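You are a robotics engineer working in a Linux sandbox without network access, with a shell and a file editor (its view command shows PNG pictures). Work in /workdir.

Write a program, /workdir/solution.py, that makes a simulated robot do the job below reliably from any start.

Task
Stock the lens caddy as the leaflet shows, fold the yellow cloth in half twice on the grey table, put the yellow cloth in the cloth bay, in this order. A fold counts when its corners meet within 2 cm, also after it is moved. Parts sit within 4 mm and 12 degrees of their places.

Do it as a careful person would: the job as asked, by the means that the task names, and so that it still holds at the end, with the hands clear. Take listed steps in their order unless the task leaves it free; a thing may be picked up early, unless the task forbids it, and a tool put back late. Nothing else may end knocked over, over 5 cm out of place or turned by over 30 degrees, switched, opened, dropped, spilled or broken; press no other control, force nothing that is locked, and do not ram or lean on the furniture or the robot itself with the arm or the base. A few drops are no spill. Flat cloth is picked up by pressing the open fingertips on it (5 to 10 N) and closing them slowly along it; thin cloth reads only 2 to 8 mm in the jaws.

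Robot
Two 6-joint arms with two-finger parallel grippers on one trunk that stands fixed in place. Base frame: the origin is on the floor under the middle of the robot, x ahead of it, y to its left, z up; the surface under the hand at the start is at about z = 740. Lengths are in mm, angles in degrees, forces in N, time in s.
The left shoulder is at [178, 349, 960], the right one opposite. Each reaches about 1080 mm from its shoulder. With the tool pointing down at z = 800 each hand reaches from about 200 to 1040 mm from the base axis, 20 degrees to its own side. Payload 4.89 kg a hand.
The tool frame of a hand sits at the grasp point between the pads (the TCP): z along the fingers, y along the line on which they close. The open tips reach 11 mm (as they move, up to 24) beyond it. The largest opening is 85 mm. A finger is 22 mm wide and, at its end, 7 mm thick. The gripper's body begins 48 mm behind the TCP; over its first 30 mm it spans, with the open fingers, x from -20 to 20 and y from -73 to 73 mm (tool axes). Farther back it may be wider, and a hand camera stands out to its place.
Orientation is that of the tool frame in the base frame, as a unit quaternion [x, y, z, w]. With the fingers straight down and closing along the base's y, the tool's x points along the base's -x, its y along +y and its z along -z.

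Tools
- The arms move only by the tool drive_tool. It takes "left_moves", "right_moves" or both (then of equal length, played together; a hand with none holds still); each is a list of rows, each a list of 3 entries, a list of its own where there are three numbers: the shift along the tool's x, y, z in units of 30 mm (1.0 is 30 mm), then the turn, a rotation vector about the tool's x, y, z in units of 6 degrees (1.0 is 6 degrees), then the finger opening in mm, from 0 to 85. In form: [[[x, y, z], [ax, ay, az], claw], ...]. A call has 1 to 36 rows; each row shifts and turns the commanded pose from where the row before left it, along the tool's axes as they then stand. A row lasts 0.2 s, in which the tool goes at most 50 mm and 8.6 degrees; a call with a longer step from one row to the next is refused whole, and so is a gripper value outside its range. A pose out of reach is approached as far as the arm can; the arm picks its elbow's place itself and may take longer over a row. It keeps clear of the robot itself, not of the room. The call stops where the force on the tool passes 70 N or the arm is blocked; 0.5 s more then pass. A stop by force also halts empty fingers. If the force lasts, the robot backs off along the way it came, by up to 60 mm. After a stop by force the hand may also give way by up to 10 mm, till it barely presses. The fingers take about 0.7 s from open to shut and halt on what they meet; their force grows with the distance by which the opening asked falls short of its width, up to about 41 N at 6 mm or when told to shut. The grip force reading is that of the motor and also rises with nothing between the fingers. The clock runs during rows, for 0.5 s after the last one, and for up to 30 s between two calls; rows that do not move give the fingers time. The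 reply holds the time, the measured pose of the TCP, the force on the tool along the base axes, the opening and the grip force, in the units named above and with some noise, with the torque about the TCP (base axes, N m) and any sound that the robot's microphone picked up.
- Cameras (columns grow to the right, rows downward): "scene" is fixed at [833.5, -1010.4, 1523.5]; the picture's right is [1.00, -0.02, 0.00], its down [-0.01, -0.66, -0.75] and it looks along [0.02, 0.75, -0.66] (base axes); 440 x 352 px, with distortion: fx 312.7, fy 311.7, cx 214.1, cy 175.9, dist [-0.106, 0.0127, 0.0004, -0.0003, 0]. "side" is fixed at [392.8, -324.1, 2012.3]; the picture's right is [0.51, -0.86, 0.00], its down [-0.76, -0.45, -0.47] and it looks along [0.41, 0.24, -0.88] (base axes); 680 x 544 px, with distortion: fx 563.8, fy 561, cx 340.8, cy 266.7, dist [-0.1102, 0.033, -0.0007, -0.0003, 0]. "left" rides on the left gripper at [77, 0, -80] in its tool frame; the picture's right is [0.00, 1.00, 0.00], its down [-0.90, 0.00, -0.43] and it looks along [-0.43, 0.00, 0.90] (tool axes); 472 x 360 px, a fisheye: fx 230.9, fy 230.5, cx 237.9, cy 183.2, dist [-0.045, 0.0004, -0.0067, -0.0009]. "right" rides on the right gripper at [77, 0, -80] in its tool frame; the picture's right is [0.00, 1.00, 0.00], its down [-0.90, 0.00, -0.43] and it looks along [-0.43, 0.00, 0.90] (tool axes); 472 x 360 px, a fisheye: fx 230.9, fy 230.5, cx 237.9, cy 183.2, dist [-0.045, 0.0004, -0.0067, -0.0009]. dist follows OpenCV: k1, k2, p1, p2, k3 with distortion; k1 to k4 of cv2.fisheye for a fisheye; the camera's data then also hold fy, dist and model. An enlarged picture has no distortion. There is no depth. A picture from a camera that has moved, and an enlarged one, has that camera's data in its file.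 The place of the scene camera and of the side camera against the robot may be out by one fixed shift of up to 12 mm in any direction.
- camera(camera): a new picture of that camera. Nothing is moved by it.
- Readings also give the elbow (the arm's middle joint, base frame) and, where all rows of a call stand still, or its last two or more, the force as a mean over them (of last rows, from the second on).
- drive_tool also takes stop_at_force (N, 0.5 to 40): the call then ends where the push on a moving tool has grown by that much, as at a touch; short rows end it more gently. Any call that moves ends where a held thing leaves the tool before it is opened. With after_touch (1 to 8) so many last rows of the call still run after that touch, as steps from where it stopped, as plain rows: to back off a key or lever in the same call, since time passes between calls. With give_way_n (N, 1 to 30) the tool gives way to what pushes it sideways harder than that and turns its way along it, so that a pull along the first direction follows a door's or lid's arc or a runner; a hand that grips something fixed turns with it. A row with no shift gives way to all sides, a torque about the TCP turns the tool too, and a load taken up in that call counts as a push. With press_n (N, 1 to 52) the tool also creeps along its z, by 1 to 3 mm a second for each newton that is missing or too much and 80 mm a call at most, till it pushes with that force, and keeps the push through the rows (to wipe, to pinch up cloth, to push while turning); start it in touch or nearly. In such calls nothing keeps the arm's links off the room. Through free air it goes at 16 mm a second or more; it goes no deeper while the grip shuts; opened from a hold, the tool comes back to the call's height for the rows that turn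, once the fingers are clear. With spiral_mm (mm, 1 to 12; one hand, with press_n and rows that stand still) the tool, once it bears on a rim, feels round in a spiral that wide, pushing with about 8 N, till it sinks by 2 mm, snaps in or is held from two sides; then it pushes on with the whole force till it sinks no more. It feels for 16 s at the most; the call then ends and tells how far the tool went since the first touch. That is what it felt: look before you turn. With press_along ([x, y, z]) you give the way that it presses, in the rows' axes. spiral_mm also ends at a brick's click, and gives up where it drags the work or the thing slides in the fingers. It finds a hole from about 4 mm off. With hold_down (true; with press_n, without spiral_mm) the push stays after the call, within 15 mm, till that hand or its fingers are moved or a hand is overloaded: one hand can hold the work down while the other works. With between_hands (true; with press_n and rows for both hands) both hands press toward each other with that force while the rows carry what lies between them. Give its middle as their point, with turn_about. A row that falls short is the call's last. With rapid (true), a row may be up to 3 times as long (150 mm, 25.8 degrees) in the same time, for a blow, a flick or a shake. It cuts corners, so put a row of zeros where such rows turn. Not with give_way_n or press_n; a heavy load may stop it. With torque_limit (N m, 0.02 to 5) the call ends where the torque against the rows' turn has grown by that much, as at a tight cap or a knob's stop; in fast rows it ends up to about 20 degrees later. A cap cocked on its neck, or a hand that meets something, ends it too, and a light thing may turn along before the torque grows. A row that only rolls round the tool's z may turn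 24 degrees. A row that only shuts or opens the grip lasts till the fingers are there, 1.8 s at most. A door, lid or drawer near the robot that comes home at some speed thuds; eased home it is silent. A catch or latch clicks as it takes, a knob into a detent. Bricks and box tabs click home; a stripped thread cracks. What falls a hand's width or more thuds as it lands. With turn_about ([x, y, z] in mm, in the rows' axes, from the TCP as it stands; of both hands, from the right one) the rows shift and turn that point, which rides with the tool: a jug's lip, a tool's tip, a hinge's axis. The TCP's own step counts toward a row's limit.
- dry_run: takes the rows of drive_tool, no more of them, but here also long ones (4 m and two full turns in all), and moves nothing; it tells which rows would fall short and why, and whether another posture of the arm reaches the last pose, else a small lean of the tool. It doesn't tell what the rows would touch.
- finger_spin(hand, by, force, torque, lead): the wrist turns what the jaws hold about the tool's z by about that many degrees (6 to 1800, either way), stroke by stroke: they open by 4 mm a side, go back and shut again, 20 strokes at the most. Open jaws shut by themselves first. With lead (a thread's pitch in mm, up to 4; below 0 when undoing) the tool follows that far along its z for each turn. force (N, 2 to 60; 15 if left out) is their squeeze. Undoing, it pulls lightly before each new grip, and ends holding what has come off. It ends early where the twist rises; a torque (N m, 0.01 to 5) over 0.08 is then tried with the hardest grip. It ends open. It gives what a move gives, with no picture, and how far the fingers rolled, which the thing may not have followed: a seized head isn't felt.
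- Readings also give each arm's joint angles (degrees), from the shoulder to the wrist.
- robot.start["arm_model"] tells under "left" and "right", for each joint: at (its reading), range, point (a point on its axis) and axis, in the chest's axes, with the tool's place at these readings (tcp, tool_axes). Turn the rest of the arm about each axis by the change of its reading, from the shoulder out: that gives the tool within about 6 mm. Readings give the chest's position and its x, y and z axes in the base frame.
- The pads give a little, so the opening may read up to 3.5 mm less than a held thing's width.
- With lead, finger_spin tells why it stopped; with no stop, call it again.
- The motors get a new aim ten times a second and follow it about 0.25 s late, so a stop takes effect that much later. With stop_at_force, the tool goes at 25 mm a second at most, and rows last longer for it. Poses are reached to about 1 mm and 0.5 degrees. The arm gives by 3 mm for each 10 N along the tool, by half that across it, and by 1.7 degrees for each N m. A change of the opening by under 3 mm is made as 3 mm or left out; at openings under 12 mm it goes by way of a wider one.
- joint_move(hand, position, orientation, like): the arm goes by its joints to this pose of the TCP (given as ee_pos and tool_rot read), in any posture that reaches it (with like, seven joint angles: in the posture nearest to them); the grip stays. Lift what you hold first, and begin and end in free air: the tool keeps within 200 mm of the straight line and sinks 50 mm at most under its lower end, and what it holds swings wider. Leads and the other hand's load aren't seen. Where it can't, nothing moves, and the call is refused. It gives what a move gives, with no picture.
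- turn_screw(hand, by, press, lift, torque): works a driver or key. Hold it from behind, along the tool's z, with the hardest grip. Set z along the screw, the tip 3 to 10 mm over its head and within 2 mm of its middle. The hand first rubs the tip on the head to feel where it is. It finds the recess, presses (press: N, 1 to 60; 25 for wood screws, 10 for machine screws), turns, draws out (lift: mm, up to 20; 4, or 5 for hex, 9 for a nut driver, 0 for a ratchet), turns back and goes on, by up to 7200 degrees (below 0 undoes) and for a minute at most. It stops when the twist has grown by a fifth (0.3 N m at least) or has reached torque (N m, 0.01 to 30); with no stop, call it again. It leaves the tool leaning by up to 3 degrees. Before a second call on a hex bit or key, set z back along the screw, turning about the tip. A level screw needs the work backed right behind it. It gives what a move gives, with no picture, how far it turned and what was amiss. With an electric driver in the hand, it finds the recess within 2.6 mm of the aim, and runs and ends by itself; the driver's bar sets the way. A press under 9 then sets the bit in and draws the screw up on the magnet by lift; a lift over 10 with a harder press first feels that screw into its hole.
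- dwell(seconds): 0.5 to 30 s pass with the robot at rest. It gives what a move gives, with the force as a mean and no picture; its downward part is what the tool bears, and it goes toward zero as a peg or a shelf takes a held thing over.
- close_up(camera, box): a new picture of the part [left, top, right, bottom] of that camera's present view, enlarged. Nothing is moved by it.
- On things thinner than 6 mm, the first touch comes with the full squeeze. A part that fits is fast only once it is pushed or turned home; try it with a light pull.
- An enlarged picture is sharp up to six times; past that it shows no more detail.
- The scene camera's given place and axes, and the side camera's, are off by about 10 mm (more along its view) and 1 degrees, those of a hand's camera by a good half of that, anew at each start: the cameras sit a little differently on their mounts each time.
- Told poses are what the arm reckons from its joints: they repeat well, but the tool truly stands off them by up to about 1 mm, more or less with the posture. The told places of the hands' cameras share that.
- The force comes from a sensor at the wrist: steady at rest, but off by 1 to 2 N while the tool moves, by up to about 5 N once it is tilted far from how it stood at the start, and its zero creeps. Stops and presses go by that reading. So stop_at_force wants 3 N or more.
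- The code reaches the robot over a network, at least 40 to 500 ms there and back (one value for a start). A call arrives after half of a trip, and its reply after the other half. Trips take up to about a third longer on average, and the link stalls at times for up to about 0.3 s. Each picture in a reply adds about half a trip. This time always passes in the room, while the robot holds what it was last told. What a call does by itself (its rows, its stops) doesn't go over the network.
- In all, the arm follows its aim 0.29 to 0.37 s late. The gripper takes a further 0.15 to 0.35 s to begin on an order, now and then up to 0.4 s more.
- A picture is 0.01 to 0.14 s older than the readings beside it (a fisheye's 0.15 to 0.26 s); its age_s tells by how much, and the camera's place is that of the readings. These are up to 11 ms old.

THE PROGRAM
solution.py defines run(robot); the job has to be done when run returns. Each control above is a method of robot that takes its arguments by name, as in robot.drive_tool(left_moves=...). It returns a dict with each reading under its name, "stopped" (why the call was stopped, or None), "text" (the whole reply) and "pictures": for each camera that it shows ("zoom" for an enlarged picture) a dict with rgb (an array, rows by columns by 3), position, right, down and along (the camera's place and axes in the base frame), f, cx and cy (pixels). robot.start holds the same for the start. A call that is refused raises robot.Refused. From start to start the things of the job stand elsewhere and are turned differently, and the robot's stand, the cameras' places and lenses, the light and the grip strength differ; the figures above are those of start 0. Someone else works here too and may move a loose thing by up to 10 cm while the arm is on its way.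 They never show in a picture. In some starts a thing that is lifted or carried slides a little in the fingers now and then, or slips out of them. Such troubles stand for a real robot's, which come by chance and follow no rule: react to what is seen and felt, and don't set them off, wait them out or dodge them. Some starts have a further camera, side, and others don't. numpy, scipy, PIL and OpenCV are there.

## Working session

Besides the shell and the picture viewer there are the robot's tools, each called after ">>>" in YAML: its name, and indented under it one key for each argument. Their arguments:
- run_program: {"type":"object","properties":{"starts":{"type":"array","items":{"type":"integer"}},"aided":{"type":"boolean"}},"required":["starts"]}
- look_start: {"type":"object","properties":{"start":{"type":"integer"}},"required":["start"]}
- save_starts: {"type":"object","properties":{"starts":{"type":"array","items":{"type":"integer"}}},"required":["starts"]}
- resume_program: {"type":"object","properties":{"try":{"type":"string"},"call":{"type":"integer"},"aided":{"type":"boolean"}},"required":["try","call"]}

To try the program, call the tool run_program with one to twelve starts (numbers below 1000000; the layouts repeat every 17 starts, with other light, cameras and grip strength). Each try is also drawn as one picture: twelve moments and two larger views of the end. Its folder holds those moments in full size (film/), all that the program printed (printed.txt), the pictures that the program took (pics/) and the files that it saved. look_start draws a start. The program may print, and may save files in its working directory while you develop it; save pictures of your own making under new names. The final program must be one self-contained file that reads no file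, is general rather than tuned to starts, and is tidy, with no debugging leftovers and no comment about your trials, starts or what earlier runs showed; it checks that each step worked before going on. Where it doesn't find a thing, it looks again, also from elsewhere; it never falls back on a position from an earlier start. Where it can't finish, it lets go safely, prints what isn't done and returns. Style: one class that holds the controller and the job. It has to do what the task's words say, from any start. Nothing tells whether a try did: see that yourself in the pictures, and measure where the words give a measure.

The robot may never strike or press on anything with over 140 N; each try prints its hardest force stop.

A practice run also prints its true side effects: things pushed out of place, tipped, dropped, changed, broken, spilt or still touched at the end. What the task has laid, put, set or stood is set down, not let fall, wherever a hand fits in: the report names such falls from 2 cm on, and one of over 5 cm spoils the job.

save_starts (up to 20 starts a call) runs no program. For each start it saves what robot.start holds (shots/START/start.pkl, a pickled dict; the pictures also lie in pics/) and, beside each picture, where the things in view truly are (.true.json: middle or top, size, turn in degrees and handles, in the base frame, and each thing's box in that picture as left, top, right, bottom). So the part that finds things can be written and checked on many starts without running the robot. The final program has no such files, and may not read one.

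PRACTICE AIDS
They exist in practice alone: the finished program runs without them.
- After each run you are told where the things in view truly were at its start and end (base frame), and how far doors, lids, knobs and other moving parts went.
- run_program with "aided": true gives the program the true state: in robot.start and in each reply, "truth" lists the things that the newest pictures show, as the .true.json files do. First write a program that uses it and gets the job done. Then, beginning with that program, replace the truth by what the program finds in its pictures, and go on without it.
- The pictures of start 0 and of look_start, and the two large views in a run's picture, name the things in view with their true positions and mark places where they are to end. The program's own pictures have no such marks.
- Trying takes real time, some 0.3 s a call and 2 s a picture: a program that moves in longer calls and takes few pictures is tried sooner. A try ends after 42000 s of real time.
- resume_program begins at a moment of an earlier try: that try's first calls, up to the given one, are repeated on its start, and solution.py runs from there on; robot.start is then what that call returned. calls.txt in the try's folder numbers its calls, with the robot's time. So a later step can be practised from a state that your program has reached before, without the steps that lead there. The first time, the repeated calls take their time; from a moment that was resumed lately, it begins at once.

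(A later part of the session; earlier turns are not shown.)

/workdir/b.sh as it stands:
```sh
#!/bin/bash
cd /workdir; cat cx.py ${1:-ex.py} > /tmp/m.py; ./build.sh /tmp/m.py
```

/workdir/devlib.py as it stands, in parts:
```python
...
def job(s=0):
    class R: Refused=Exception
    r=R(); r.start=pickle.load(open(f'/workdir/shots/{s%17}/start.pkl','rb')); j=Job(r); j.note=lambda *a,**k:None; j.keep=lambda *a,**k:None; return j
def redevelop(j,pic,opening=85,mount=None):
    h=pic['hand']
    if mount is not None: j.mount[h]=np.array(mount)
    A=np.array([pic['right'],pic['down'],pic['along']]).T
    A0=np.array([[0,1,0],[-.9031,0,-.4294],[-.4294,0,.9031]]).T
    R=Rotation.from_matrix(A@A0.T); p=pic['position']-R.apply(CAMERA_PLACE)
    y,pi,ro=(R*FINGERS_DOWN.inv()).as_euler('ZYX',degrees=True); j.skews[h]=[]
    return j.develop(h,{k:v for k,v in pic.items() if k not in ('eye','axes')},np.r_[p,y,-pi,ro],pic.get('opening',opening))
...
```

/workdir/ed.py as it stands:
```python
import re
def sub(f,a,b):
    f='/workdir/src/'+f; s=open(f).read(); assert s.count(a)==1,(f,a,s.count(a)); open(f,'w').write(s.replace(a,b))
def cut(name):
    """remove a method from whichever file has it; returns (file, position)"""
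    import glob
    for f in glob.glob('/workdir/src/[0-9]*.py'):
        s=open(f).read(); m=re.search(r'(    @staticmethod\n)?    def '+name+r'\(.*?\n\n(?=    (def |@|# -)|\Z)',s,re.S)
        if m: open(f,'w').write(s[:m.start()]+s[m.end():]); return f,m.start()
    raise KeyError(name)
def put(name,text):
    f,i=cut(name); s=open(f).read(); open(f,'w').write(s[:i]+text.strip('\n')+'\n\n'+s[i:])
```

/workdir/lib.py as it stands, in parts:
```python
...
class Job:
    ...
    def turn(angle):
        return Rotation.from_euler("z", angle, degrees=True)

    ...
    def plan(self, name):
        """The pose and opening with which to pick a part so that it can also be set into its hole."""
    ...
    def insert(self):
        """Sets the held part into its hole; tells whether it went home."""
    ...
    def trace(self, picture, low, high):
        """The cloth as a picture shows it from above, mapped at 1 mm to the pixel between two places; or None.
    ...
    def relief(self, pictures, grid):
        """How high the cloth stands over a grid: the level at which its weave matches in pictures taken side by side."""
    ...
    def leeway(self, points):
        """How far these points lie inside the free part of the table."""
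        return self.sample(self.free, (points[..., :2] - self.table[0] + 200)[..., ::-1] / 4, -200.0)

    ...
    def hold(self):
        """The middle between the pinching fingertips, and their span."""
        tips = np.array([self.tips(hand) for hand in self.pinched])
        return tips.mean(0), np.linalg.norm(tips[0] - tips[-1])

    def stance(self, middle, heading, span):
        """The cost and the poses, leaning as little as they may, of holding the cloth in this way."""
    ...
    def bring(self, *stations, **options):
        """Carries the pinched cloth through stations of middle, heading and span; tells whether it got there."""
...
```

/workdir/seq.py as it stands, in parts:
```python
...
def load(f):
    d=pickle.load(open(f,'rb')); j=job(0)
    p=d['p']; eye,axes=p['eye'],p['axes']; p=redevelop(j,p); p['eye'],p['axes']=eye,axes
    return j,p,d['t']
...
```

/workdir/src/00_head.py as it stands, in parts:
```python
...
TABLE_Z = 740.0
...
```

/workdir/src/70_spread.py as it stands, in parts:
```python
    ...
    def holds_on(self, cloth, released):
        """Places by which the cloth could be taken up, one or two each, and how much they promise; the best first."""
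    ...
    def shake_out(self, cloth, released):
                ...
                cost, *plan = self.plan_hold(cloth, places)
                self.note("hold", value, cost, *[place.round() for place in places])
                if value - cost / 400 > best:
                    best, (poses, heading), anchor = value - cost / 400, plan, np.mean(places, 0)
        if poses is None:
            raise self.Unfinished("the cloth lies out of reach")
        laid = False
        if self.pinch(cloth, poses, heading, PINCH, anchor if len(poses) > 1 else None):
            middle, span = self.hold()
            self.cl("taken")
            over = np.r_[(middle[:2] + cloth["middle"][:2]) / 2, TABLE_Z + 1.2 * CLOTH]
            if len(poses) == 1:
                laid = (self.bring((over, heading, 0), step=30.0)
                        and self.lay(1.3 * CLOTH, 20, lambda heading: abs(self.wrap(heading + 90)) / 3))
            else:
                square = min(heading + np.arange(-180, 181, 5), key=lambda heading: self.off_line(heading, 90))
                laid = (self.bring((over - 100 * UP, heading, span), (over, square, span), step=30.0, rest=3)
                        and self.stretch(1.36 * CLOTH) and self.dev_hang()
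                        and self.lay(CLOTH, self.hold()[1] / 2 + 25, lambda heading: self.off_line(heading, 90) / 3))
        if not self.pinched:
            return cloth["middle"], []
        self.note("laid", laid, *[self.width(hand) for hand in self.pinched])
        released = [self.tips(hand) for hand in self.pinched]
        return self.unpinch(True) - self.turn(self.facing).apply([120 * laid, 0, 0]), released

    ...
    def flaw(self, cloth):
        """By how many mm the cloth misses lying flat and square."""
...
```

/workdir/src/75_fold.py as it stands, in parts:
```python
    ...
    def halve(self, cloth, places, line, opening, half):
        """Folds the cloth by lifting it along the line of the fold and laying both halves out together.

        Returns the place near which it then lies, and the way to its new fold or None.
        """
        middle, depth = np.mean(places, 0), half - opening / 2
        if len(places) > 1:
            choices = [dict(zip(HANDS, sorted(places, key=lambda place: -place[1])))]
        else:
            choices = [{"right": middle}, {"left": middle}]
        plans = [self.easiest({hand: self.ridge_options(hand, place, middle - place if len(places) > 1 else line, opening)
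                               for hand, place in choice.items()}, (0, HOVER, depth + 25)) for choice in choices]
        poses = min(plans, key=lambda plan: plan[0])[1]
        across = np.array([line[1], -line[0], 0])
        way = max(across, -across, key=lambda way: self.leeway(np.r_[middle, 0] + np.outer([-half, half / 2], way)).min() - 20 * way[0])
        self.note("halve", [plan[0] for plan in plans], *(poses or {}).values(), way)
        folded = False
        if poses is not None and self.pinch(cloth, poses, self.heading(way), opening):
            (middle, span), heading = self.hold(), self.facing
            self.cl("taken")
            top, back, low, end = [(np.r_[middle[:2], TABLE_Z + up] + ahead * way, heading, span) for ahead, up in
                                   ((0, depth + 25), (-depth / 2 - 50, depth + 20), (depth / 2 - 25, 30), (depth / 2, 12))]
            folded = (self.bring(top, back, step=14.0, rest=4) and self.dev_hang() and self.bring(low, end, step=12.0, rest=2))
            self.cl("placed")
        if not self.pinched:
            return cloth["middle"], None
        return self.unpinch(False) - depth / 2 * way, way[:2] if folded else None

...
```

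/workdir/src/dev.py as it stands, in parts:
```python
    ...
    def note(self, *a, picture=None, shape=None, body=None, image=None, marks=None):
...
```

```bash
cd /workdir && python3 - <<'EOF'
from ed import *
sub('75_fold.py','''        across = np.array([line[1], -line[0], 0])
        way = max(across, -across, key=lambda way: self.leeway(np.r_[middle, 0] + np.outer([-half, half / 2], way)).min() - 20 * way[0])
        self.note("halve", [plan[0] for plan in plans], *(poses or {}).values(), way)
''','''        way = np.array([line[1], -line[0], 0])
        self.note("halve", [plan[0] for plan in plans], *(poses or {}).values(), way)
''')
sub('75_fold.py','''            (middle, span), heading = self.hold(), self.facing
            self.cl("taken")
            top, back, low, end = [(np.r_[middle[:2], TABLE_Z + up] + ahead * way, heading, span) for ahead, up in
                                   ((0, depth + 25), (-depth / 2 - 50, depth + 20), (depth / 2 - 25, 30), (depth / 2, 12))]
            folded = (self.bring(top, back, step=14.0, rest=4) and self.dev_hang() and self.bring(low, end, step=12.0, rest=2))
''','''            middle, span = self.hold()
            self.cl("taken")
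            path = ((0, depth + 25), (-depth / 2 - 50, depth + 20), (depth / 2 - 25, 30), (depth / 2, 12))
            plans = [([(np.r_[middle[:2], TABLE_Z + up] + ahead * way, self.facing, span) for ahead, up in path], way)
                     for way in (way, -way)]
            stations, way = min(plans, key=lambda plan: sum(self.stance(*station)[0] for station in plan[0]) + 3 * plan[1][0])
            folded = (self.bring(*stations[:2], step=14.0, rest=4) and self.dev_hang()
                      and self.bring(*stations[2:], step=12.0, rest=2))
''')
EOF
./b.sh e13.py; python3 mock.py q 11 3
cat > /tmp/t.py <<'EOF'
import sys; sys.path.insert(0,'/workdir')
from devlib import *
import time
j=job(0); j.caddy=(np.array([0,2000.,740]),j.turn(0))
d=pickle.load(open(sorted(glob.glob('/workdir/runs/039_start0/k*_stereo.pkl'))[0],'rb'))
pics=[redevelop(j,p) for p in d['p']]; m=np.r_[d['t']['centre'][:2],742.]
c=j.trace(pics[1],m-280,m+280); t=time.time(); c=j.trace(pics[1],c['outline'].min(0)-20,c['outline'].max(0)+20); c['height']=j.relief(pics,c['grid']); print(time.time()-t,c['height'].shape,c['whole'],np.percentile(c['height'][c['depth']>5],[1,50,99]), j.flaw(c))
j.dev_trust=lambda c,k:0.5
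print(j.holds_on(c,[])[:3])
EOF
python3 /tmp/t.py
```

```text
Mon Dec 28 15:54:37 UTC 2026
11 | [ 507 -740] | cpu 3 sim 209 | a [ 783 -271] h-30 w[23 11  7] | b [ 747 -127] h60 w[-36   2   4] | V2 True [ 646 -197] h150 w[89 26  3] | f2 True [ 674 -267] h60 w[99 49 64] | stow True [785 -11] h-106 w[97 13 -3]
3 | [ 557 -640] | cpu 3 sim 209 | a [ 845 -160] h-30 w[23 19  8] | b [760   8] h75 w[-40   3   2] | V2 True [681 -84] h165 w[89 30 -3] | f2 True [ 727 -145] h75 w[99 65 82] | stow True [828 120] h-94 w[99 13  0]
0.33037424087524414 (188, 274) True [-3.54 23.53 49.5 ] 242.8019257694093
[(np.float64(0.6308850571365864), [array([ 856.29, -255.56]), array([800.12, -22.32])]), (np.float64(0.5683953930228924), [array([ 856.29, -255.56]), array([842.3 , -43.51])]), (np.float64(0.5060346221041316), [array([ 908.5 , -204.43]), array([800.12, -22.32])])]
```

>>> run_program:
  starts: [0,1,2,3,4,5,6,7,8,9,10,11]
  aided: true

```text
start 0: the program ran to its end; ended at 598 s after 266 calls; force stops 1, the hardest at 70 N; side effects: none; picture: runs/040_start0/film.png
truly, at the start (base frame, mm): lens caddy middle [888.0, 132.0, 754.0], turned -106.0 degrees; spare lens middle [679.0, 311.0, 761.0], turned 109.0 degrees; air blower middle [642.0, 235.0, 789.0], turned 8.0 degrees; wipes tin middle [851.0, 449.0, 768.0], turned 130.0 degrees; lens fluid bottle middle [952.0, 482.0, 780.0], turned 16.0 degrees; swab tube middle [1010.0, 310.0, 778.0], turned 74.0 degrees; lens brush middle [784.0, 340.0, 778.0], turned 14.0 degrees; inspection torch middle [857.0, 318.0, 777.0], turned 77.0 degrees; yellow cloth middle [820.0, -127.0, 756.0], its own corners [[799.0, -12.0, 742.0], [812.0, -98.0, 741.0], [911.0, -201.0, 741.0], [759.0, -139.0, 741.0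]], 26% lying open; grey table top [849.0, -55.0, 740.0], turned -90.0 degrees; cloth bay top [955.0, 113.0, 744.0], turned -106.0 degrees
truly, at the end (base frame, mm): lens caddy middle [888.0, 132.0, 754.0], turned -106.0 degrees; spare lens middle [679.0, 311.0, 761.0], turned 109.0 degrees; air blower middle [642.0, 235.0, 789.0], turned 8.0 degrees; wipes tin middle [851.0, 449.0, 768.0], turned 130.0 degrees; lens fluid bottle middle [952.0, 482.0, 780.0], turned 16.0 degrees; swab tube middle [1010.0, 310.0, 778.0], turned 74.0 degrees; lens brush middle [784.0, 340.0, 778.0], turned 14.0 degrees; inspection torch middle [857.0, 318.0, 777.0], turned 77.0 degrees; yellow cloth middle [757.0, -146.0, 742.0], its own corners [[638.0, -64.0, 743.0], [632.0, -261.0, 744.0], [878.0, -272.0, 742.0], [881.0, -80.0, 744.0]], 86% lying open; grey table top [849.0, -55.0, 740.0], turned -90.0 degrees; cloth bay top [955.0, 113.0, 744.0], turned -106.0 degrees; leaflet middle [991.0, -433.0, 873.0], turned -91.0 degrees

start 1: the program ran to its end; ended at 414 s after 196 calls; force stops 0; side effects: none; picture: runs/040_start1/film.png
truly, at the start (base frame, mm): lens caddy middle [747.0, 116.0, 754.0], turned -105.0 degrees; spare lens middle [621.0, 337.0, 761.0], turned -152.0 degrees; air blower middle [508.0, 126.0, 789.0], turned -51.0 degrees; wipes tin middle [744.0, 332.0, 768.0], turned -39.0 degrees; lens fluid bottle middle [516.0, 258.0, 780.0], turned 106.0 degrees; swab tube middle [533.0, 204.0, 778.0], turned -127.0 degrees; lens brush middle [687.0, 280.0, 778.0], turned 57.0 degrees; inspection torch middle [868.0, 274.0, 777.0], turned -145.0 degrees; yellow cloth middle [609.0, -263.0, 754.0], its own corners [[617.0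, -139.0, 742.0], [644.0, -228.0, 741.0], [660.0, -372.0, 741.0], [596.0, -252.0, 778.0]], 21% lying open; grey table top [699.0, -155.0, 740.0], turned -90.0 degrees; cloth bay top [813.0, 98.0, 744.0], turned -105.0 degrees
truly, at the end (base frame, mm): lens caddy middle [747.0, 116.0, 754.0], turned -105.0 degrees; spare lens middle [621.0, 337.0, 761.0], turned -152.0 degrees; air blower middle [508.0, 126.0, 789.0], turned -51.0 degrees; wipes tin middle [744.0, 332.0, 768.0], turned -39.0 degrees; lens fluid bottle middle [516.0, 258.0, 780.0], turned 106.0 degrees; swab tube middle [533.0, 204.0, 778.0], turned -127.0 degrees; lens brush middle [687.0, 280.0, 778.0], turned 57.0 degrees; inspection torch middle [868.0, 274.0, 777.0], turned -145.0 degrees; yellow cloth middle [809.0, 95.0, 753.0], its own corners [[830.0, 19.0, 748.0], [825.0, 69.0, 745.0], [887.0, 53.0, 754.0], [873.0, 47.0, 745.0]], 25% lying open; grey table top [699.0, -155.0, 740.0], turned -90.0 degrees; cloth bay top [813.0, 98.0, 744.0], turned -105.0 degrees

start 2: the program ran to its end; ended at 561 s after 238 calls; force stops 0; side effects: none; picture: runs/040_start2/film.png
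truly, at the start (base frame, mm): lens caddy middle [814.0, 152.0, 754.0], turned -91.0 degrees; spare lens middle [566.0, 1.0, 761.0], turned -147.0 degrees; air blower middle [735.0, -4.0, 789.0], turned 119.0 degrees; wipes tin middle [647.0, 381.0, 768.0], turned -11.0 degrees; lens fluid bottle middle [581.0, 194.0, 780.0], turned -120.0 degrees; swab tube middle [595.0, 300.0, 778.0], turned -64.0 degrees; lens brush middle [785.0, 368.0, 778.0], turned -169.0 degrees; inspection torch middle [861.0, 303.0, 777.0], turned -105.0 degrees; yellow cloth middle [665.0, -258.0, 756.0], its own corners [[654.0, -147.0, 743.0], [656.0, -233.0, 741.0], [717.0, -368.0, 743.0], [676.0, -225.0, 764.0]], 25% lying open; grey table top [749.0, -155.0, 740.0], turned -90.0 degrees; cloth bay top [883.0, 150.0, 744.0], turned -91.0 degrees; leaflet middle [893.0, -525.0, 873.0], turned -90.0 degrees
truly, at the end (base frame, mm): lens caddy middle [814.0, 152.0, 754.0], turned -91.0 degrees; spare lens middle [566.0, 1.0, 761.0], turned -147.0 degrees; air blower middle [735.0, -4.0, 789.0], turned 119.0 degrees; wipes tin middle [647.0, 381.0, 768.0], turned -11.0 degrees; lens fluid bottle middle [581.0, 194.0, 780.0], turned -120.0 degrees; swab tube middle [595.0, 300.0, 778.0], turned -64.0 degrees; lens brush middle [785.0, 368.0, 778.0], turned -169.0 degrees; inspection torch middle [861.0, 303.0, 777.0], turned -105.0 degrees; yellow cloth middle [665.0, -258.0, 756.0], its own corners [[654.0, -147.0, 743.0], [656.0, -233.0, 741.0], [717.0, -368.0, 743.0], [676.0, -225.0, 764.0]], 25% lying open; grey table top [749.0, -155.0, 740.0], turned -90.0 degrees; cloth bay top [883.0, 150.0, 744.0], turned -91.0 degrees; leaflet middle [893.0, -525.0, 873.0], turned -90.0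 degrees

start 3: the program ran to its end; ended at 644 s after 302 calls; force stops 0; side effects: none; picture: runs/040_start3/film.png
truly, at the start (base frame, mm): lens caddy middle [835.0, 209.0, 754.0], turned 176.0 degrees; spare lens middle [625.0, 73.0, 761.0], turned -116.0 degrees; air blower middle [813.0, 422.0, 789.0], turned 110.0 degrees; wipes tin middle [602.0, 405.0, 768.0], turned 57.0 degrees; lens fluid bottle middle [791.0, 492.0, 780.0], turned 76.0 degrees; swab tube middle [879.0, 474.0, 778.0], turned 68.0 degrees; lens brush middle [743.0, 431.0, 778.0], turned 92.0 degrees; inspection torch middle [681.0, 417.0, 777.0], turned 58.0 degrees; yellow cloth middle [739.0, -146.0, 756.0], its own corners [[701.0, -50.0, 741.0], [745.0, -137.0, 741.0], [813.0, -233.0, 741.0], [791.0, -96.0, 741.0]], 30% lying open; grey table top [799.0, -55.0, 740.0], turned -90.0 degrees; cloth bay top [830.0, 140.0, 744.0], turned 176.0 degrees
truly, at the end (base frame, mm): lens caddy middle [835.0, 209.0, 754.0], turned 176.0 degrees; spare lens middle [628.0, 75.0, 761.0], turned -119.0 degrees; air blower middle [813.0, 422.0, 789.0], turned 110.0 degrees; wipes tin middle [602.0, 405.0, 768.0], turned 57.0 degrees; lens fluid bottle middle [791.0, 492.0, 780.0], turned 76.0 degrees; swab tube middle [879.0, 474.0, 778.0], turned 68.0 degrees; lens brush middle [743.0, 431.0, 778.0], turned 92.0 degrees; inspection torch middle [681.0, 417.0, 777.0], turned 58.0 degrees; yellow cloth middle [826.0, 146.0, 754.0], its own corners [[882.0, 80.0, 747.0], [871.0, 102.0, 746.0], [864.0, 81.0, 745.0], [873.0, 80.0, 745.0]], 24% lying open; grey table top [799.0, -55.0, 740.0], turned -90.0 degrees; cloth bay top [830.0, 140.0, 744.0], turned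 176.0 degrees

start 4: the program ran to its end; ended at 570 s after 230 calls; force stops 0; side effects: none; picture: runs/040_start4/film.png
truly, at the start (base frame, mm): lens caddy middle [705.0, 203.0, 754.0], turned -89.0 degrees; spare lens middle [494.0, 17.0, 761.0], turned -1.0 degrees; air blower middle [477.0, 405.0, 789.0], turned 8.0 degrees; wipes tin middle [457.0, 327.0, 768.0], turned 104.0 degrees; lens fluid bottle middle [596.0, -21.0, 780.0], turned 26.0 degrees; swab tube middle [589.0, 65.0, 778.0], turned 51.0 degrees; lens brush middle [448.0, 172.0, 778.0], turned -138.0 degrees; inspection torch middle [513.0, 321.0, 777.0], turned -152.0 degrees; yellow cloth middle [551.0, -170.0, 754.0], its own corners [[542.0, -52.0, 743.0], [558.0, -146.0, 741.0], [599.0, -256.0, 741.0], [588.0, -156.0, 741.0]], 30% lying open; grey table top [649.0, -105.0, 740.0], turned -90.0 degrees; cloth bay top [774.0, 203.0, 744.0], turned -89.0 degrees; leaflet middle [793.0, -475.0, 873.0], turned -90.0 degrees
truly, at the end (base frame, mm): lens caddy middle [705.0, 203.0, 754.0], turned -89.0 degrees; spare lens middle [433.0, 9.0, 761.0], turned 16.0 degrees; air blower middle [477.0, 405.0, 789.0], turned 8.0 degrees; wipes tin middle [457.0, 327.0, 768.0], turned 104.0 degrees; lens fluid bottle middle [524.0, -26.0, 756.0], turned 92.0 degrees; swab tube middle [589.0, 65.0, 778.0], turned 51.0 degrees; lens brush middle [448.0, 172.0, 778.0], turned -138.0 degrees; inspection torch middle [513.0, 321.0, 777.0], turned -152.0 degrees; yellow cloth middle [526.0, -251.0, 743.0], its own corners [[399.0, -190.0, 747.0], [611.0, -176.0, 740.0], [611.0, -366.0, 742.0], [419.0, -368.0, 741.0]], 74% lying open; grey table top [649.0, -105.0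, 740.0], turned -90.0 degrees; cloth bay top [774.0, 203.0, 744.0], turned -89.0 degrees; leaflet middle [792.0, -477.0, 873.0], turned -90.0 degrees

start 5: the program ran to its end; ended at 582 s after 258 calls; force stops 0; side effects: none; picture: runs/040_start5/film.png
truly, at the start (base frame, mm): lens caddy middle [845.0, 166.0, 754.0], turned -86.0 degrees; spare lens middle [634.0, -50.0, 761.0], turned 116.0 degrees; air blower middle [633.0, 121.0, 789.0], turned -175.0 degrees; wipes tin middle [638.0, 196.0, 768.0], turned -128.0 degrees; lens fluid bottle middle [604.0, 288.0, 780.0], turned 99.0 degrees; swab tube middle [777.0, 333.0, 778.0], turned -30.0 degrees; lens brush middle [624.0, 51.0, 778.0], turned 107.0 degrees; inspection torch middle [713.0, -22.0, 777.0], turned 21.0 degrees; yellow cloth middle [736.0, -210.0, 754.0], its own corners [[701.0, -98.0, 742.0], [749.0, -161.0, 741.0], [813.0, -267.0, 741.0], [758.0, -213.0, 749.0]], 24% lying open; grey table top [799.0, -155.0, 740.0], turned -90.0 degrees; cloth bay top [914.0, 170.0, 744.0], turned -86.0 degrees; leaflet middle [943.0, -525.0, 873.0], turned -90.0 degrees
truly, at the end (base frame, mm): lens caddy middle [845.0, 166.0, 754.0], turned -86.0 degrees; spare lens middle [634.0, -50.0, 761.0], turned 116.0 degrees; air blower middle [633.0, 121.0, 789.0], turned -175.0 degrees; wipes tin middle [638.0, 196.0, 768.0], turned -128.0 degrees; lens fluid bottle middle [604.0, 288.0, 780.0], turned 99.0 degrees; swab tube middle [777.0, 333.0, 778.0], turned -30.0 degrees; lens brush middle [624.0, 51.0, 778.0], turned 107.0 degrees; inspection torch middle [713.0, -22.0, 777.0], turned 21.0 degrees; yellow cloth middle [743.0, -195.0, 744.0], its own corners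 [[840.0, -292.0, 743.0], [782.0, -109.0, 741.0], [611.0, -154.0, 741.0], [649.0, -338.0, 741.0]], 75% lying open; grey table top [799.0, -155.0, 740.0], turned -90.0 degrees; cloth bay top [914.0, 170.0, 744.0], turned -86.0 degrees; leaflet middle [943.0, -525.0, 873.0], turned -90.0 degrees

start 6: the program ran to its end; ended at 575 s after 225 calls; force stops 0; side effects: none; picture: runs/040_start6/film.png
truly, at the start (base frame, mm): lens caddy middle [796.0, 157.0, 754.0], turned -172.0 degrees; spare lens middle [637.0, 132.0, 761.0], turned -7.0 degrees; air blower middle [623.0, 394.0, 789.0], turned 94.0 degrees; wipes tin middle [688.0, 397.0, 768.0], turned -44.0 degrees; lens fluid bottle middle [644.0, -67.0, 780.0], turned -44.0 degrees; swab tube middle [584.0, 309.0, 778.0], turned -124.0 degrees; lens brush middle [648.0, 236.0, 778.0], turned -86.0 degrees; inspection torch middle [809.0, 433.0, 777.0], turned 118.0 degrees; yellow cloth middle [737.0, -190.0, 755.0], its own corners [[704.0, -82.0, 742.0], [724.0, -172.0, 741.0], [808.0, -261.0, 741.0], [763.0, -157.0, 741.0]], 26% lying open; grey table top [799.0, -105.0, 740.0], turned -90.0 degrees; cloth bay top [806.0, 89.0, 744.0], turned -172.0 degrees
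truly, at the end (base frame, mm): lens caddy middle [796.0, 157.0, 754.0], turned -172.0 degrees; spare lens middle [637.0, 132.0, 761.0], turned -7.0 degrees; air blower middle [623.0, 394.0, 789.0], turned 94.0 degrees; wipes tin middle [688.0, 397.0, 768.0], turned -44.0 degrees; lens fluid bottle middle [644.0, -67.0, 780.0], turned -44.0 degrees; swab tube middle [584.0, 309.0, 778.0], turned -124.0 degrees; lens brush middle [648.0, 236.0, 778.0], turned -86.0 degrees; inspection torch middle [809.0, 433.0, 777.0], turned 118.0 degrees; yellow cloth middle [717.0, -175.0, 743.0], its own corners [[888.0, -203.0, 741.0], [737.0, -66.0, 741.0], [599.0, -155.0, 741.0], [691.0, -343.0, 741.0]], 85% lying open; grey table top [799.0, -105.0, 740.0], turned -90.0 degrees; cloth bay top [806.0, 89.0, 744.0], turned -172.0 degrees; leaflet middle [951.0, -478.0, 873.0], turned -90.0 degrees

start 7: the program ran to its end; ended at 587 s after 253 calls; force stops 1, the hardest at 80 N; side effects: none; picture: runs/040_start7/film.png
truly, at the start (base frame, mm): lens caddy middle [692.0, 111.0, 754.0], turned -92.0 degrees; spare lens middle [551.0, -91.0, 761.0], turned 45.0 degrees; air blower middle [458.0, 265.0, 789.0], turned -65.0 degrees; wipes tin middle [638.0, 314.0, 768.0], turned 55.0 degrees; lens fluid bottle middle [461.0, 137.0, 780.0], turned -122.0 degrees; swab tube middle [527.0, 275.0, 778.0], turned -165.0 degrees; lens brush middle [764.0, 288.0, 778.0], turned -108.0 degrees; inspection torch middle [660.0, -79.0, 777.0], turned -178.0 degrees; yellow cloth middle [564.0, -240.0, 756.0], its own corners [[543.0, -126.0, 741.0], [549.0, -217.0, 741.0], [615.0, -322.0, 741.0], [656.0, -252.0, 741.0]], 29% lying open; grey table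 top [649.0, -205.0, 740.0], turned -90.0 degrees; cloth bay top [761.0, 109.0, 744.0], turned -92.0 degrees
truly, at the end (base frame, mm): lens caddy middle [692.0, 111.0, 754.0], turned -92.0 degrees; spare lens middle [551.0, -91.0, 761.0], turned 45.0 degrees; air blower middle [458.0, 265.0, 789.0], turned -65.0 degrees; wipes tin middle [638.0, 314.0, 768.0], turned 55.0 degrees; lens fluid bottle middle [461.0, 137.0, 780.0], turned -122.0 degrees; swab tube middle [527.0, 275.0, 778.0], turned -165.0 degrees; lens brush middle [764.0, 288.0, 778.0], turned -108.0 degrees; inspection torch middle [660.0, -79.0, 777.0], turned -178.0 degrees; yellow cloth middle [580.0, -253.0, 742.0], its own corners [[733.0, -343.0, 741.0], [646.0, -147.0, 741.0], [426.0, -163.0, 741.0], [495.0, -405.0, 743.0]], 95% lying open; grey table top [649.0, -205.0, 740.0], turned -90.0 degrees; cloth bay top [761.0, 109.0, 744.0], turned -92.0 degrees; leaflet middle [794.0, -583.0, 873.0], turned -90.0 degrees

start 8: the program ran to its end; ended at 621 s after 286 calls; force stops 0; side effects: none; picture: runs/040_start8/film.png
truly, at the start (base frame, mm): lens caddy middle [745.0, 207.0, 754.0], turned -112.0 degrees; spare lens middle [653.0, 470.0, 761.0], turned 121.0 degrees; air blower middle [486.0, 166.0, 789.0], turned -125.0 degrees; wipes tin middle [543.0, 401.0, 768.0], turned 8.0 degrees; lens fluid bottle middle [775.0, 454.0, 780.0], turned 23.0 degrees; swab tube middle [502.0, 342.0, 778.0], turned 29.0 degrees; lens brush middle [866.0, 416.0, 778.0], turned -115.0 degrees; inspection torch middle [492.0, 289.0, 777.0], turned 46.0 degrees; yellow cloth middle [603.0, -133.0, 758.0], its own corners [[613.0, -10.0, 742.0], [615.0, -103.0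, 741.0], [648.0, -240.0, 741.0], [520.0, -163.0, 741.0]], 25% lying open; grey table top [699.0, -55.0, 740.0], turned -90.0 degrees; cloth bay top [809.0, 181.0, 744.0], turned -112.0 degrees; leaflet middle [843.0, -425.0, 873.0], turned -90.0 degrees
truly, at the end (base frame, mm): lens caddy middle [745.0, 207.0, 754.0], turned -112.0 degrees; spare lens middle [653.0, 470.0, 761.0], turned 121.0 degrees; air blower middle [486.0, 166.0, 789.0], turned -125.0 degrees; wipes tin middle [543.0, 401.0, 768.0], turned 8.0 degrees; lens fluid bottle middle [775.0, 454.0, 780.0], turned 23.0 degrees; swab tube middle [502.0, 342.0, 778.0], turned 29.0 degrees; lens brush middle [866.0, 416.0, 778.0], turned -115.0 degrees; inspection torch middle [492.0, 289.0, 777.0], turned 46.0 degrees; yellow cloth middle [646.0, -62.0, 743.0], its own corners [[465.0, -57.0, 741.0], [656.0, 109.0, 741.0], [815.0, -81.0, 743.0], [676.0, -167.0, 741.0]], 86% lying open; grey table top [699.0, -55.0, 740.0], turned -90.0 degrees; cloth bay top [809.0, 181.0, 744.0], turned -112.0 degrees; leaflet middle [843.0, -425.0, 873.0], turned -90.0 degrees

start 9: the program ran to its end; ended at 606 s after 258 calls; force stops 0; side effects: none; picture: runs/040_start9/film.png
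truly, at the start (base frame, mm): lens caddy middle [741.0, 44.0, 754.0], turned -82.0 degrees; spare lens middle [555.0, -159.0, 761.0], turned -163.0 degrees; air blower middle [729.0, 277.0, 789.0], turned -51.0 degrees; wipes tin middle [707.0, 208.0, 768.0], turned 20.0 degrees; lens fluid bottle middle [884.0, 200.0, 780.0], turned -97.0 degrees; swab tube middle [534.0, 224.0, 778.0], turned 165.0 degrees; lens brush middle [479.0, 200.0, 778.0], turned -29.0 degrees; inspection torch middle [832.0, 239.0, 777.0], turned 28.0 degrees; yellow cloth middle [624.0, -297.0, 754.0], its own corners [[562.0, -198.0, 743.0], [619.0, -264.0, 741.0], [724.0, -345.0, 741.0], [615.0, -261.0, 762.0]], 25% lying open; grey table top [699.0, -205.0, 740.0], turned -90.0 degrees; cloth bay top [809.0, 54.0, 744.0], turned -82.0 degrees
truly, at the end (base frame, mm): lens caddy middle [738.0, 50.0, 754.0], turned -84.0 degrees; spare lens middle [555.0, -159.0, 761.0], turned -163.0 degrees; air blower middle [729.0, 277.0, 789.0], turned -51.0 degrees; wipes tin middle [707.0, 208.0, 768.0], turned 20.0 degrees; lens fluid bottle middle [884.0, 200.0, 780.0], turned -97.0 degrees; swab tube middle [534.0, 224.0, 778.0], turned 165.0 degrees; lens brush middle [479.0, 200.0, 778.0], turned -29.0 degrees; inspection torch middle [832.0, 239.0, 777.0], turned 28.0 degrees; yellow cloth middle [647.0, -288.0, 744.0], its own corners [[473.0, -308.0, 741.0], [644.0, -416.0, 743.0], [786.0, -249.0, 741.0], [625.0, -182.0, 741.0]], 81% lying open; grey table top [699.0, -205.0, 740.0], turned -90.0 degrees; cloth bay top [807.0, 58.0, 744.0], turned -84.0 degrees; leaflet middle [841.0, -585.0, 873.0], turned -90.0 degrees

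start 10: the program ran to its end; ended at 587 s after 274 calls; force stops 0; side effects: none; picture: runs/040_start10/film.png
truly, at the start (base frame, mm): lens caddy middle [810.0, 168.0, 754.0], turned -91.0 degrees; spare lens middle [570.0, -39.0, 761.0], turned -64.0 degrees; air blower middle [569.0, 117.0, 789.0], turned 112.0 degrees; wipes tin middle [643.0, 316.0, 768.0], turned -83.0 degrees; lens fluid bottle middle [573.0, 295.0, 780.0], turned -93.0 degrees; swab tube middle [794.0, 305.0, 778.0], turned -14.0 degrees; lens brush middle [850.0, 316.0, 778.0], turned -38.0 degrees; inspection torch middle [705.0, 337.0, 777.0], turned 134.0 degrees; yellow cloth middle [666.0, -228.0, 755.0], its own corners [[668.0, -102.0, 741.0], [694.0, -197.0, 741.0], [715.0, -318.0, 741.0], [608.0, -253.0, 767.0]], 23% lying open; grey table top [749.0, -155.0, 740.0], turned -90.0 degrees; cloth bay top [879.0, 166.0, 744.0], turned -91.0 degrees
truly, at the end (base frame, mm): lens caddy middle [810.0, 168.0, 754.0], turned -91.0 degrees; spare lens middle [567.0, -30.0, 761.0], turned -65.0 degrees; air blower middle [569.0, 117.0, 789.0], turned 112.0 degrees; wipes tin middle [643.0, 316.0, 768.0], turned -83.0 degrees; lens fluid bottle middle [573.0, 295.0, 780.0], turned -93.0 degrees; swab tube middle [794.0, 305.0, 778.0], turned -14.0 degrees; lens brush middle [850.0, 316.0, 778.0], turned -38.0 degrees; inspection torch middle [705.0, 337.0, 777.0], turned 134.0 degrees; yellow cloth middle [640.0, -174.0, 745.0], its own corners [[542.0, -104.0, 746.0], [610.0, -338.0, 741.0], [782.0, -210.0, 741.0], [658.0, -64.0, 744.0]], 61% lying open; grey table top [749.0, -155.0, 740.0], turned -90.0 degrees; cloth bay top [879.0, 166.0, 744.0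], turned -91.0 degrees; leaflet middle [893.0, -525.0, 873.0], turned -90.0 degrees

start 11: the program ran to its end; ended at 606 s after 271 calls; force stops 0; side effects: none; picture: runs/040_start11/film.png
truly, at the start (base frame, mm): lens caddy middle [810.0, 74.0, 754.0], turned 164.0 degrees; spare lens middle [598.0, -78.0, 761.0], turned -15.0 degrees; air blower middle [614.0, 99.0, 789.0], turned -22.0 degrees; wipes tin middle [591.0, 219.0, 768.0], turned 26.0 degrees; lens fluid bottle middle [780.0, 347.0, 780.0], turned -44.0 degrees; swab tube middle [570.0, 320.0, 778.0], turned 78.0 degrees; lens brush middle [842.0, 306.0, 778.0], turned -110.0 degrees; inspection torch middle [709.0, 349.0, 777.0], turned 149.0 degrees; yellow cloth middle [720.0, -227.0, 756.0], its own corners [[699.0, -112.0, 742.0], [712.0, -198.0, 741.0], [811.0, -301.0, 741.0], [659.0, -239.0, 741.0]], 26% lying open; grey table top [749.0, -155.0, 740.0], turned -90.0 degrees; cloth bay top [791.0, 7.0, 744.0], turned 164.0 degrees; leaflet middle [894.0, -526.0, 873.0], turned -89.0 degrees
truly, at the end (base frame, mm): lens caddy middle [811.0, 76.0, 754.0], turned 164.0 degrees; spare lens middle [593.0, -74.0, 761.0], turned -17.0 degrees; air blower middle [614.0, 99.0, 789.0], turned -22.0 degrees; wipes tin middle [591.0, 219.0, 768.0], turned 26.0 degrees; lens fluid bottle middle [780.0, 347.0, 780.0], turned -44.0 degrees; swab tube middle [570.0, 320.0, 778.0], turned 78.0 degrees; lens brush middle [842.0, 306.0, 778.0], turned -110.0 degrees; inspection torch middle [709.0, 349.0, 777.0], turned 149.0 degrees; yellow cloth middle [799.0, -2.0, 753.0], its own corners [[724.0, -59.0, 745.0], [735.0, -64.0, 752.0], [755.0, -57.0, 745.0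], [740.0, -28.0, 745.0]], 26% lying open; grey table top [749.0, -155.0, 740.0], turned -90.0 degrees; cloth bay top [792.0, 9.0, 744.0], turned 164.0 degrees
```

```bash
cd /workdir && cat seq.py lg.sh v.py && for s in 0 1 2 3 4 5 6 7 8 9 10 11; do echo "== $s: $(grep -E 'FLAW|PAIRS|FAILED|UNFINISHED|CRASH' runs/040_start$s/log.txt | sed -E 's/^ *[0-9]+ +[0-9.]+ c[0-9]+ +//' | sed -E 's/FLAW [0-9]+ ([0-9]+)\.[0-9]+/\1/' | tr '\n' ';' | cut -c1-420)"; done
```

```text
from devlib import *
import re,os
def load(f):
    d=pickle.load(open(f,'rb')); j=job(0)
    p=d['p']; eye,axes=p['eye'],p['axes']; p=redevelop(j,p); p['eye'],p['axes']=eye,axes
    return j,p,d['t']
def tiles(d,T=250,size=400,sel=None):
    log=open(d+'/log.txt').read(); out=[]
    fs=sorted(glob.glob(d+'/k*_cloth.pkl'))
    parts=re.split(r'CL (?:STATE|FOLD|CARRY)',log)[1:]
    for i,f in enumerate(fs):
        if sel and not sel(i,len(fs)): continue
        j,p,t=load(f); mid=np.r_[t['centre'][:2],742.]
        g=j.plane(mid-size/2,mid+size/2,size/T,742.); im=np.clip(j.sample(p['tone'],j.project(p,g))*175,0,255).astype(np.uint8).copy()
        P=lambda q:tuple(int(round(v)) for v in ((np.array(q[:2])-g[0,0,:2])*T/size)[::-1])
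        for k,q in enumerate(t['own_corners']): cv2.circle(im,P(q),2,(255,0,0),-1); cv2.putText(im,'abcd'[k],P(np.array(q)+[-3,3,0]),0,.4,(200,0,0),1,cv2.LINE_AA)
        if i<len(parts):
            m=re.search(r'pinched (.*)',parts[i])
            if m:
                for h,pose,w in re.findall(r'(left|right) (\[\S*\]) \S* (\S+)',m.group(1)):
                    pose=np.array(eval(pose)); R=j.attitude(pose)
                    for sg in (1,-1): cv2.line(im,P(pose[:3]+R.apply([11,sg*20,23])),P(pose[:3]+R.apply([-11,sg*20,23])),(0,0,255) if h=='left' else (0,130,0),2)
                    cv2.putText(im,w[:3],P(pose[:3]+[6,-14,0]),0,.38,(0,0,0),1,cv2.LINE_AA)
            m=re.search(r'stretched (\d+)',parts[i])
            if m: cv2.putText(im,'s'+m.group(1),(3,T-5),0,.45,(0,0,160),1,cv2.LINE_AA)
        cv2.putText(im,'%s.%d'%(d.split('start')[-1],i),(3,13),0,.45,(0,0,200),1,cv2.LINE_AA); out.append(im)
    return out
if __name__=='__main__':
    run,cols=sys.argv[1],int(sys.argv[2]); ims=[]
    for s in sys.argv[3:]:
        t=tiles(f'runs/{run}_start{s}')[:cols]; ims+=t+[t[0]*0]*(cols-len(t))
    grid(ims,cols)
#!/bin/bash
# lg.sh run pattern [width]
for d in /workdir/runs/$1_start*; do echo "== ${d##*/}"; grep -E "$2" $d/log.txt | cut -c14-${3:-150} | sed 's/  */ /g'; done
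# v.py RUN_startS cols size : cloth tiles + jpgs in order
from seq import *
d='runs/'+sys.argv[1]; cols=int(sys.argv[2]); T=int(sys.argv[3]); pat=sys.argv[4] if len(sys.argv)>4 else ''
ts=tiles(d,T,380); fs=sorted(glob.glob(d+'/k*_cloth.pkl')); items=[(os.path.basename(f)[1:4],t) for f,t in zip(fs,ts)]
for f in sorted(glob.glob(d+'/n*.jpg')):
    if not re.search(pat,os.path.basename(f)): continue
    im=cv2.imread(f)[...,::-1]; k=T/max(im.shape); im=cv2.resize(im,None,fx=k,fy=k,interpolation=cv2.INTER_CUBIC)
    cv2.putText(im,os.path.basename(f)[1:-4],(3,13),0,.45,(255,0,0),1,cv2.LINE_AA); items.append((os.path.basename(f)[1:4],im))
grid([i for _,i in sorted(items,key=lambda x:x[0])],cols)
== 0: 243;165;165;39;60;35;33;37;38;
== 1: 212;181;233;13;PAIRS fold1 V2 ab 26 cd 17 | ad 257 bc 250 | ac 271 bd 236;PAIRS fold2 inset 45 ab 96 cd 21 | ad 33 bc 101 | ac 53 bd 94;PAIRS stowed True ab 50 cd 17 | ad 51 bc 64 | ac 66 bd 52;
== 2: 211;210;209;210;210;210;210;209;210;210;210;210;210;210;209;210;210;
== 3: 160;207;103;175;33;49;53;8;PAIRS fold1 V2 ab 241 cd 254 | ad 11 bc 16 | ac 254 bd 241;PAIRS fold2 inset 60 ab 26 cd 8 | ad 10 bc 20 | ac 15 bd 22;PAIRS stowed True ab 24 cd 9 | ad 9 bc 22 | ac 18 bd 22;
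== 4: 234;191;32;41;67;37;45;
== 5: 216;182;73;61;31;86;50;56;
== 6: 219;212;108;50;68;63;63;
== 7: 215;72;44;73;68;34;27;27;
== 8: 214;19;61;59;32;32;31;32;29;
== 9: 225;206;85;94;64;75;63;189;
== 10: 214;188;166;164;79;75;37;23;FOLD1 FAILED;189;
== 11: 243;185;52;38;15;FOLD1 FAILED;15;8;PAIRS fold1 V1 ab 22 cd 10 | ad 251 bc 244 | ac 261 bd 234;PAIRS fold2 inset 60 ab 31 cd 27 | ad 23 bc 20 | ac 27 bd 44;PAIRS stowed True ab 13 cd 32 | ad 34 bc 22 | ac 31 bd 37;
```

```bash
cd /workdir && python3 - <<'EOF'
s=open('seq.py').read()
s=s.replace("p=d['p']; eye","p=d['p']; p=p[0] if isinstance(p,list) else p; eye").replace("sg*20,23","sg*17,23")
open('seq.py','w').write(s)
EOF
sed -i 's/def tiles(d,T=250/def tiles(d,T=220/' seq.py; python3 seq.py 040 9 0 4 5 6 7 && cp /tmp/a.png /tmp/b.png && python3 seq.py 040 9 8 9 10 3 11
```

```text
(no output)
```

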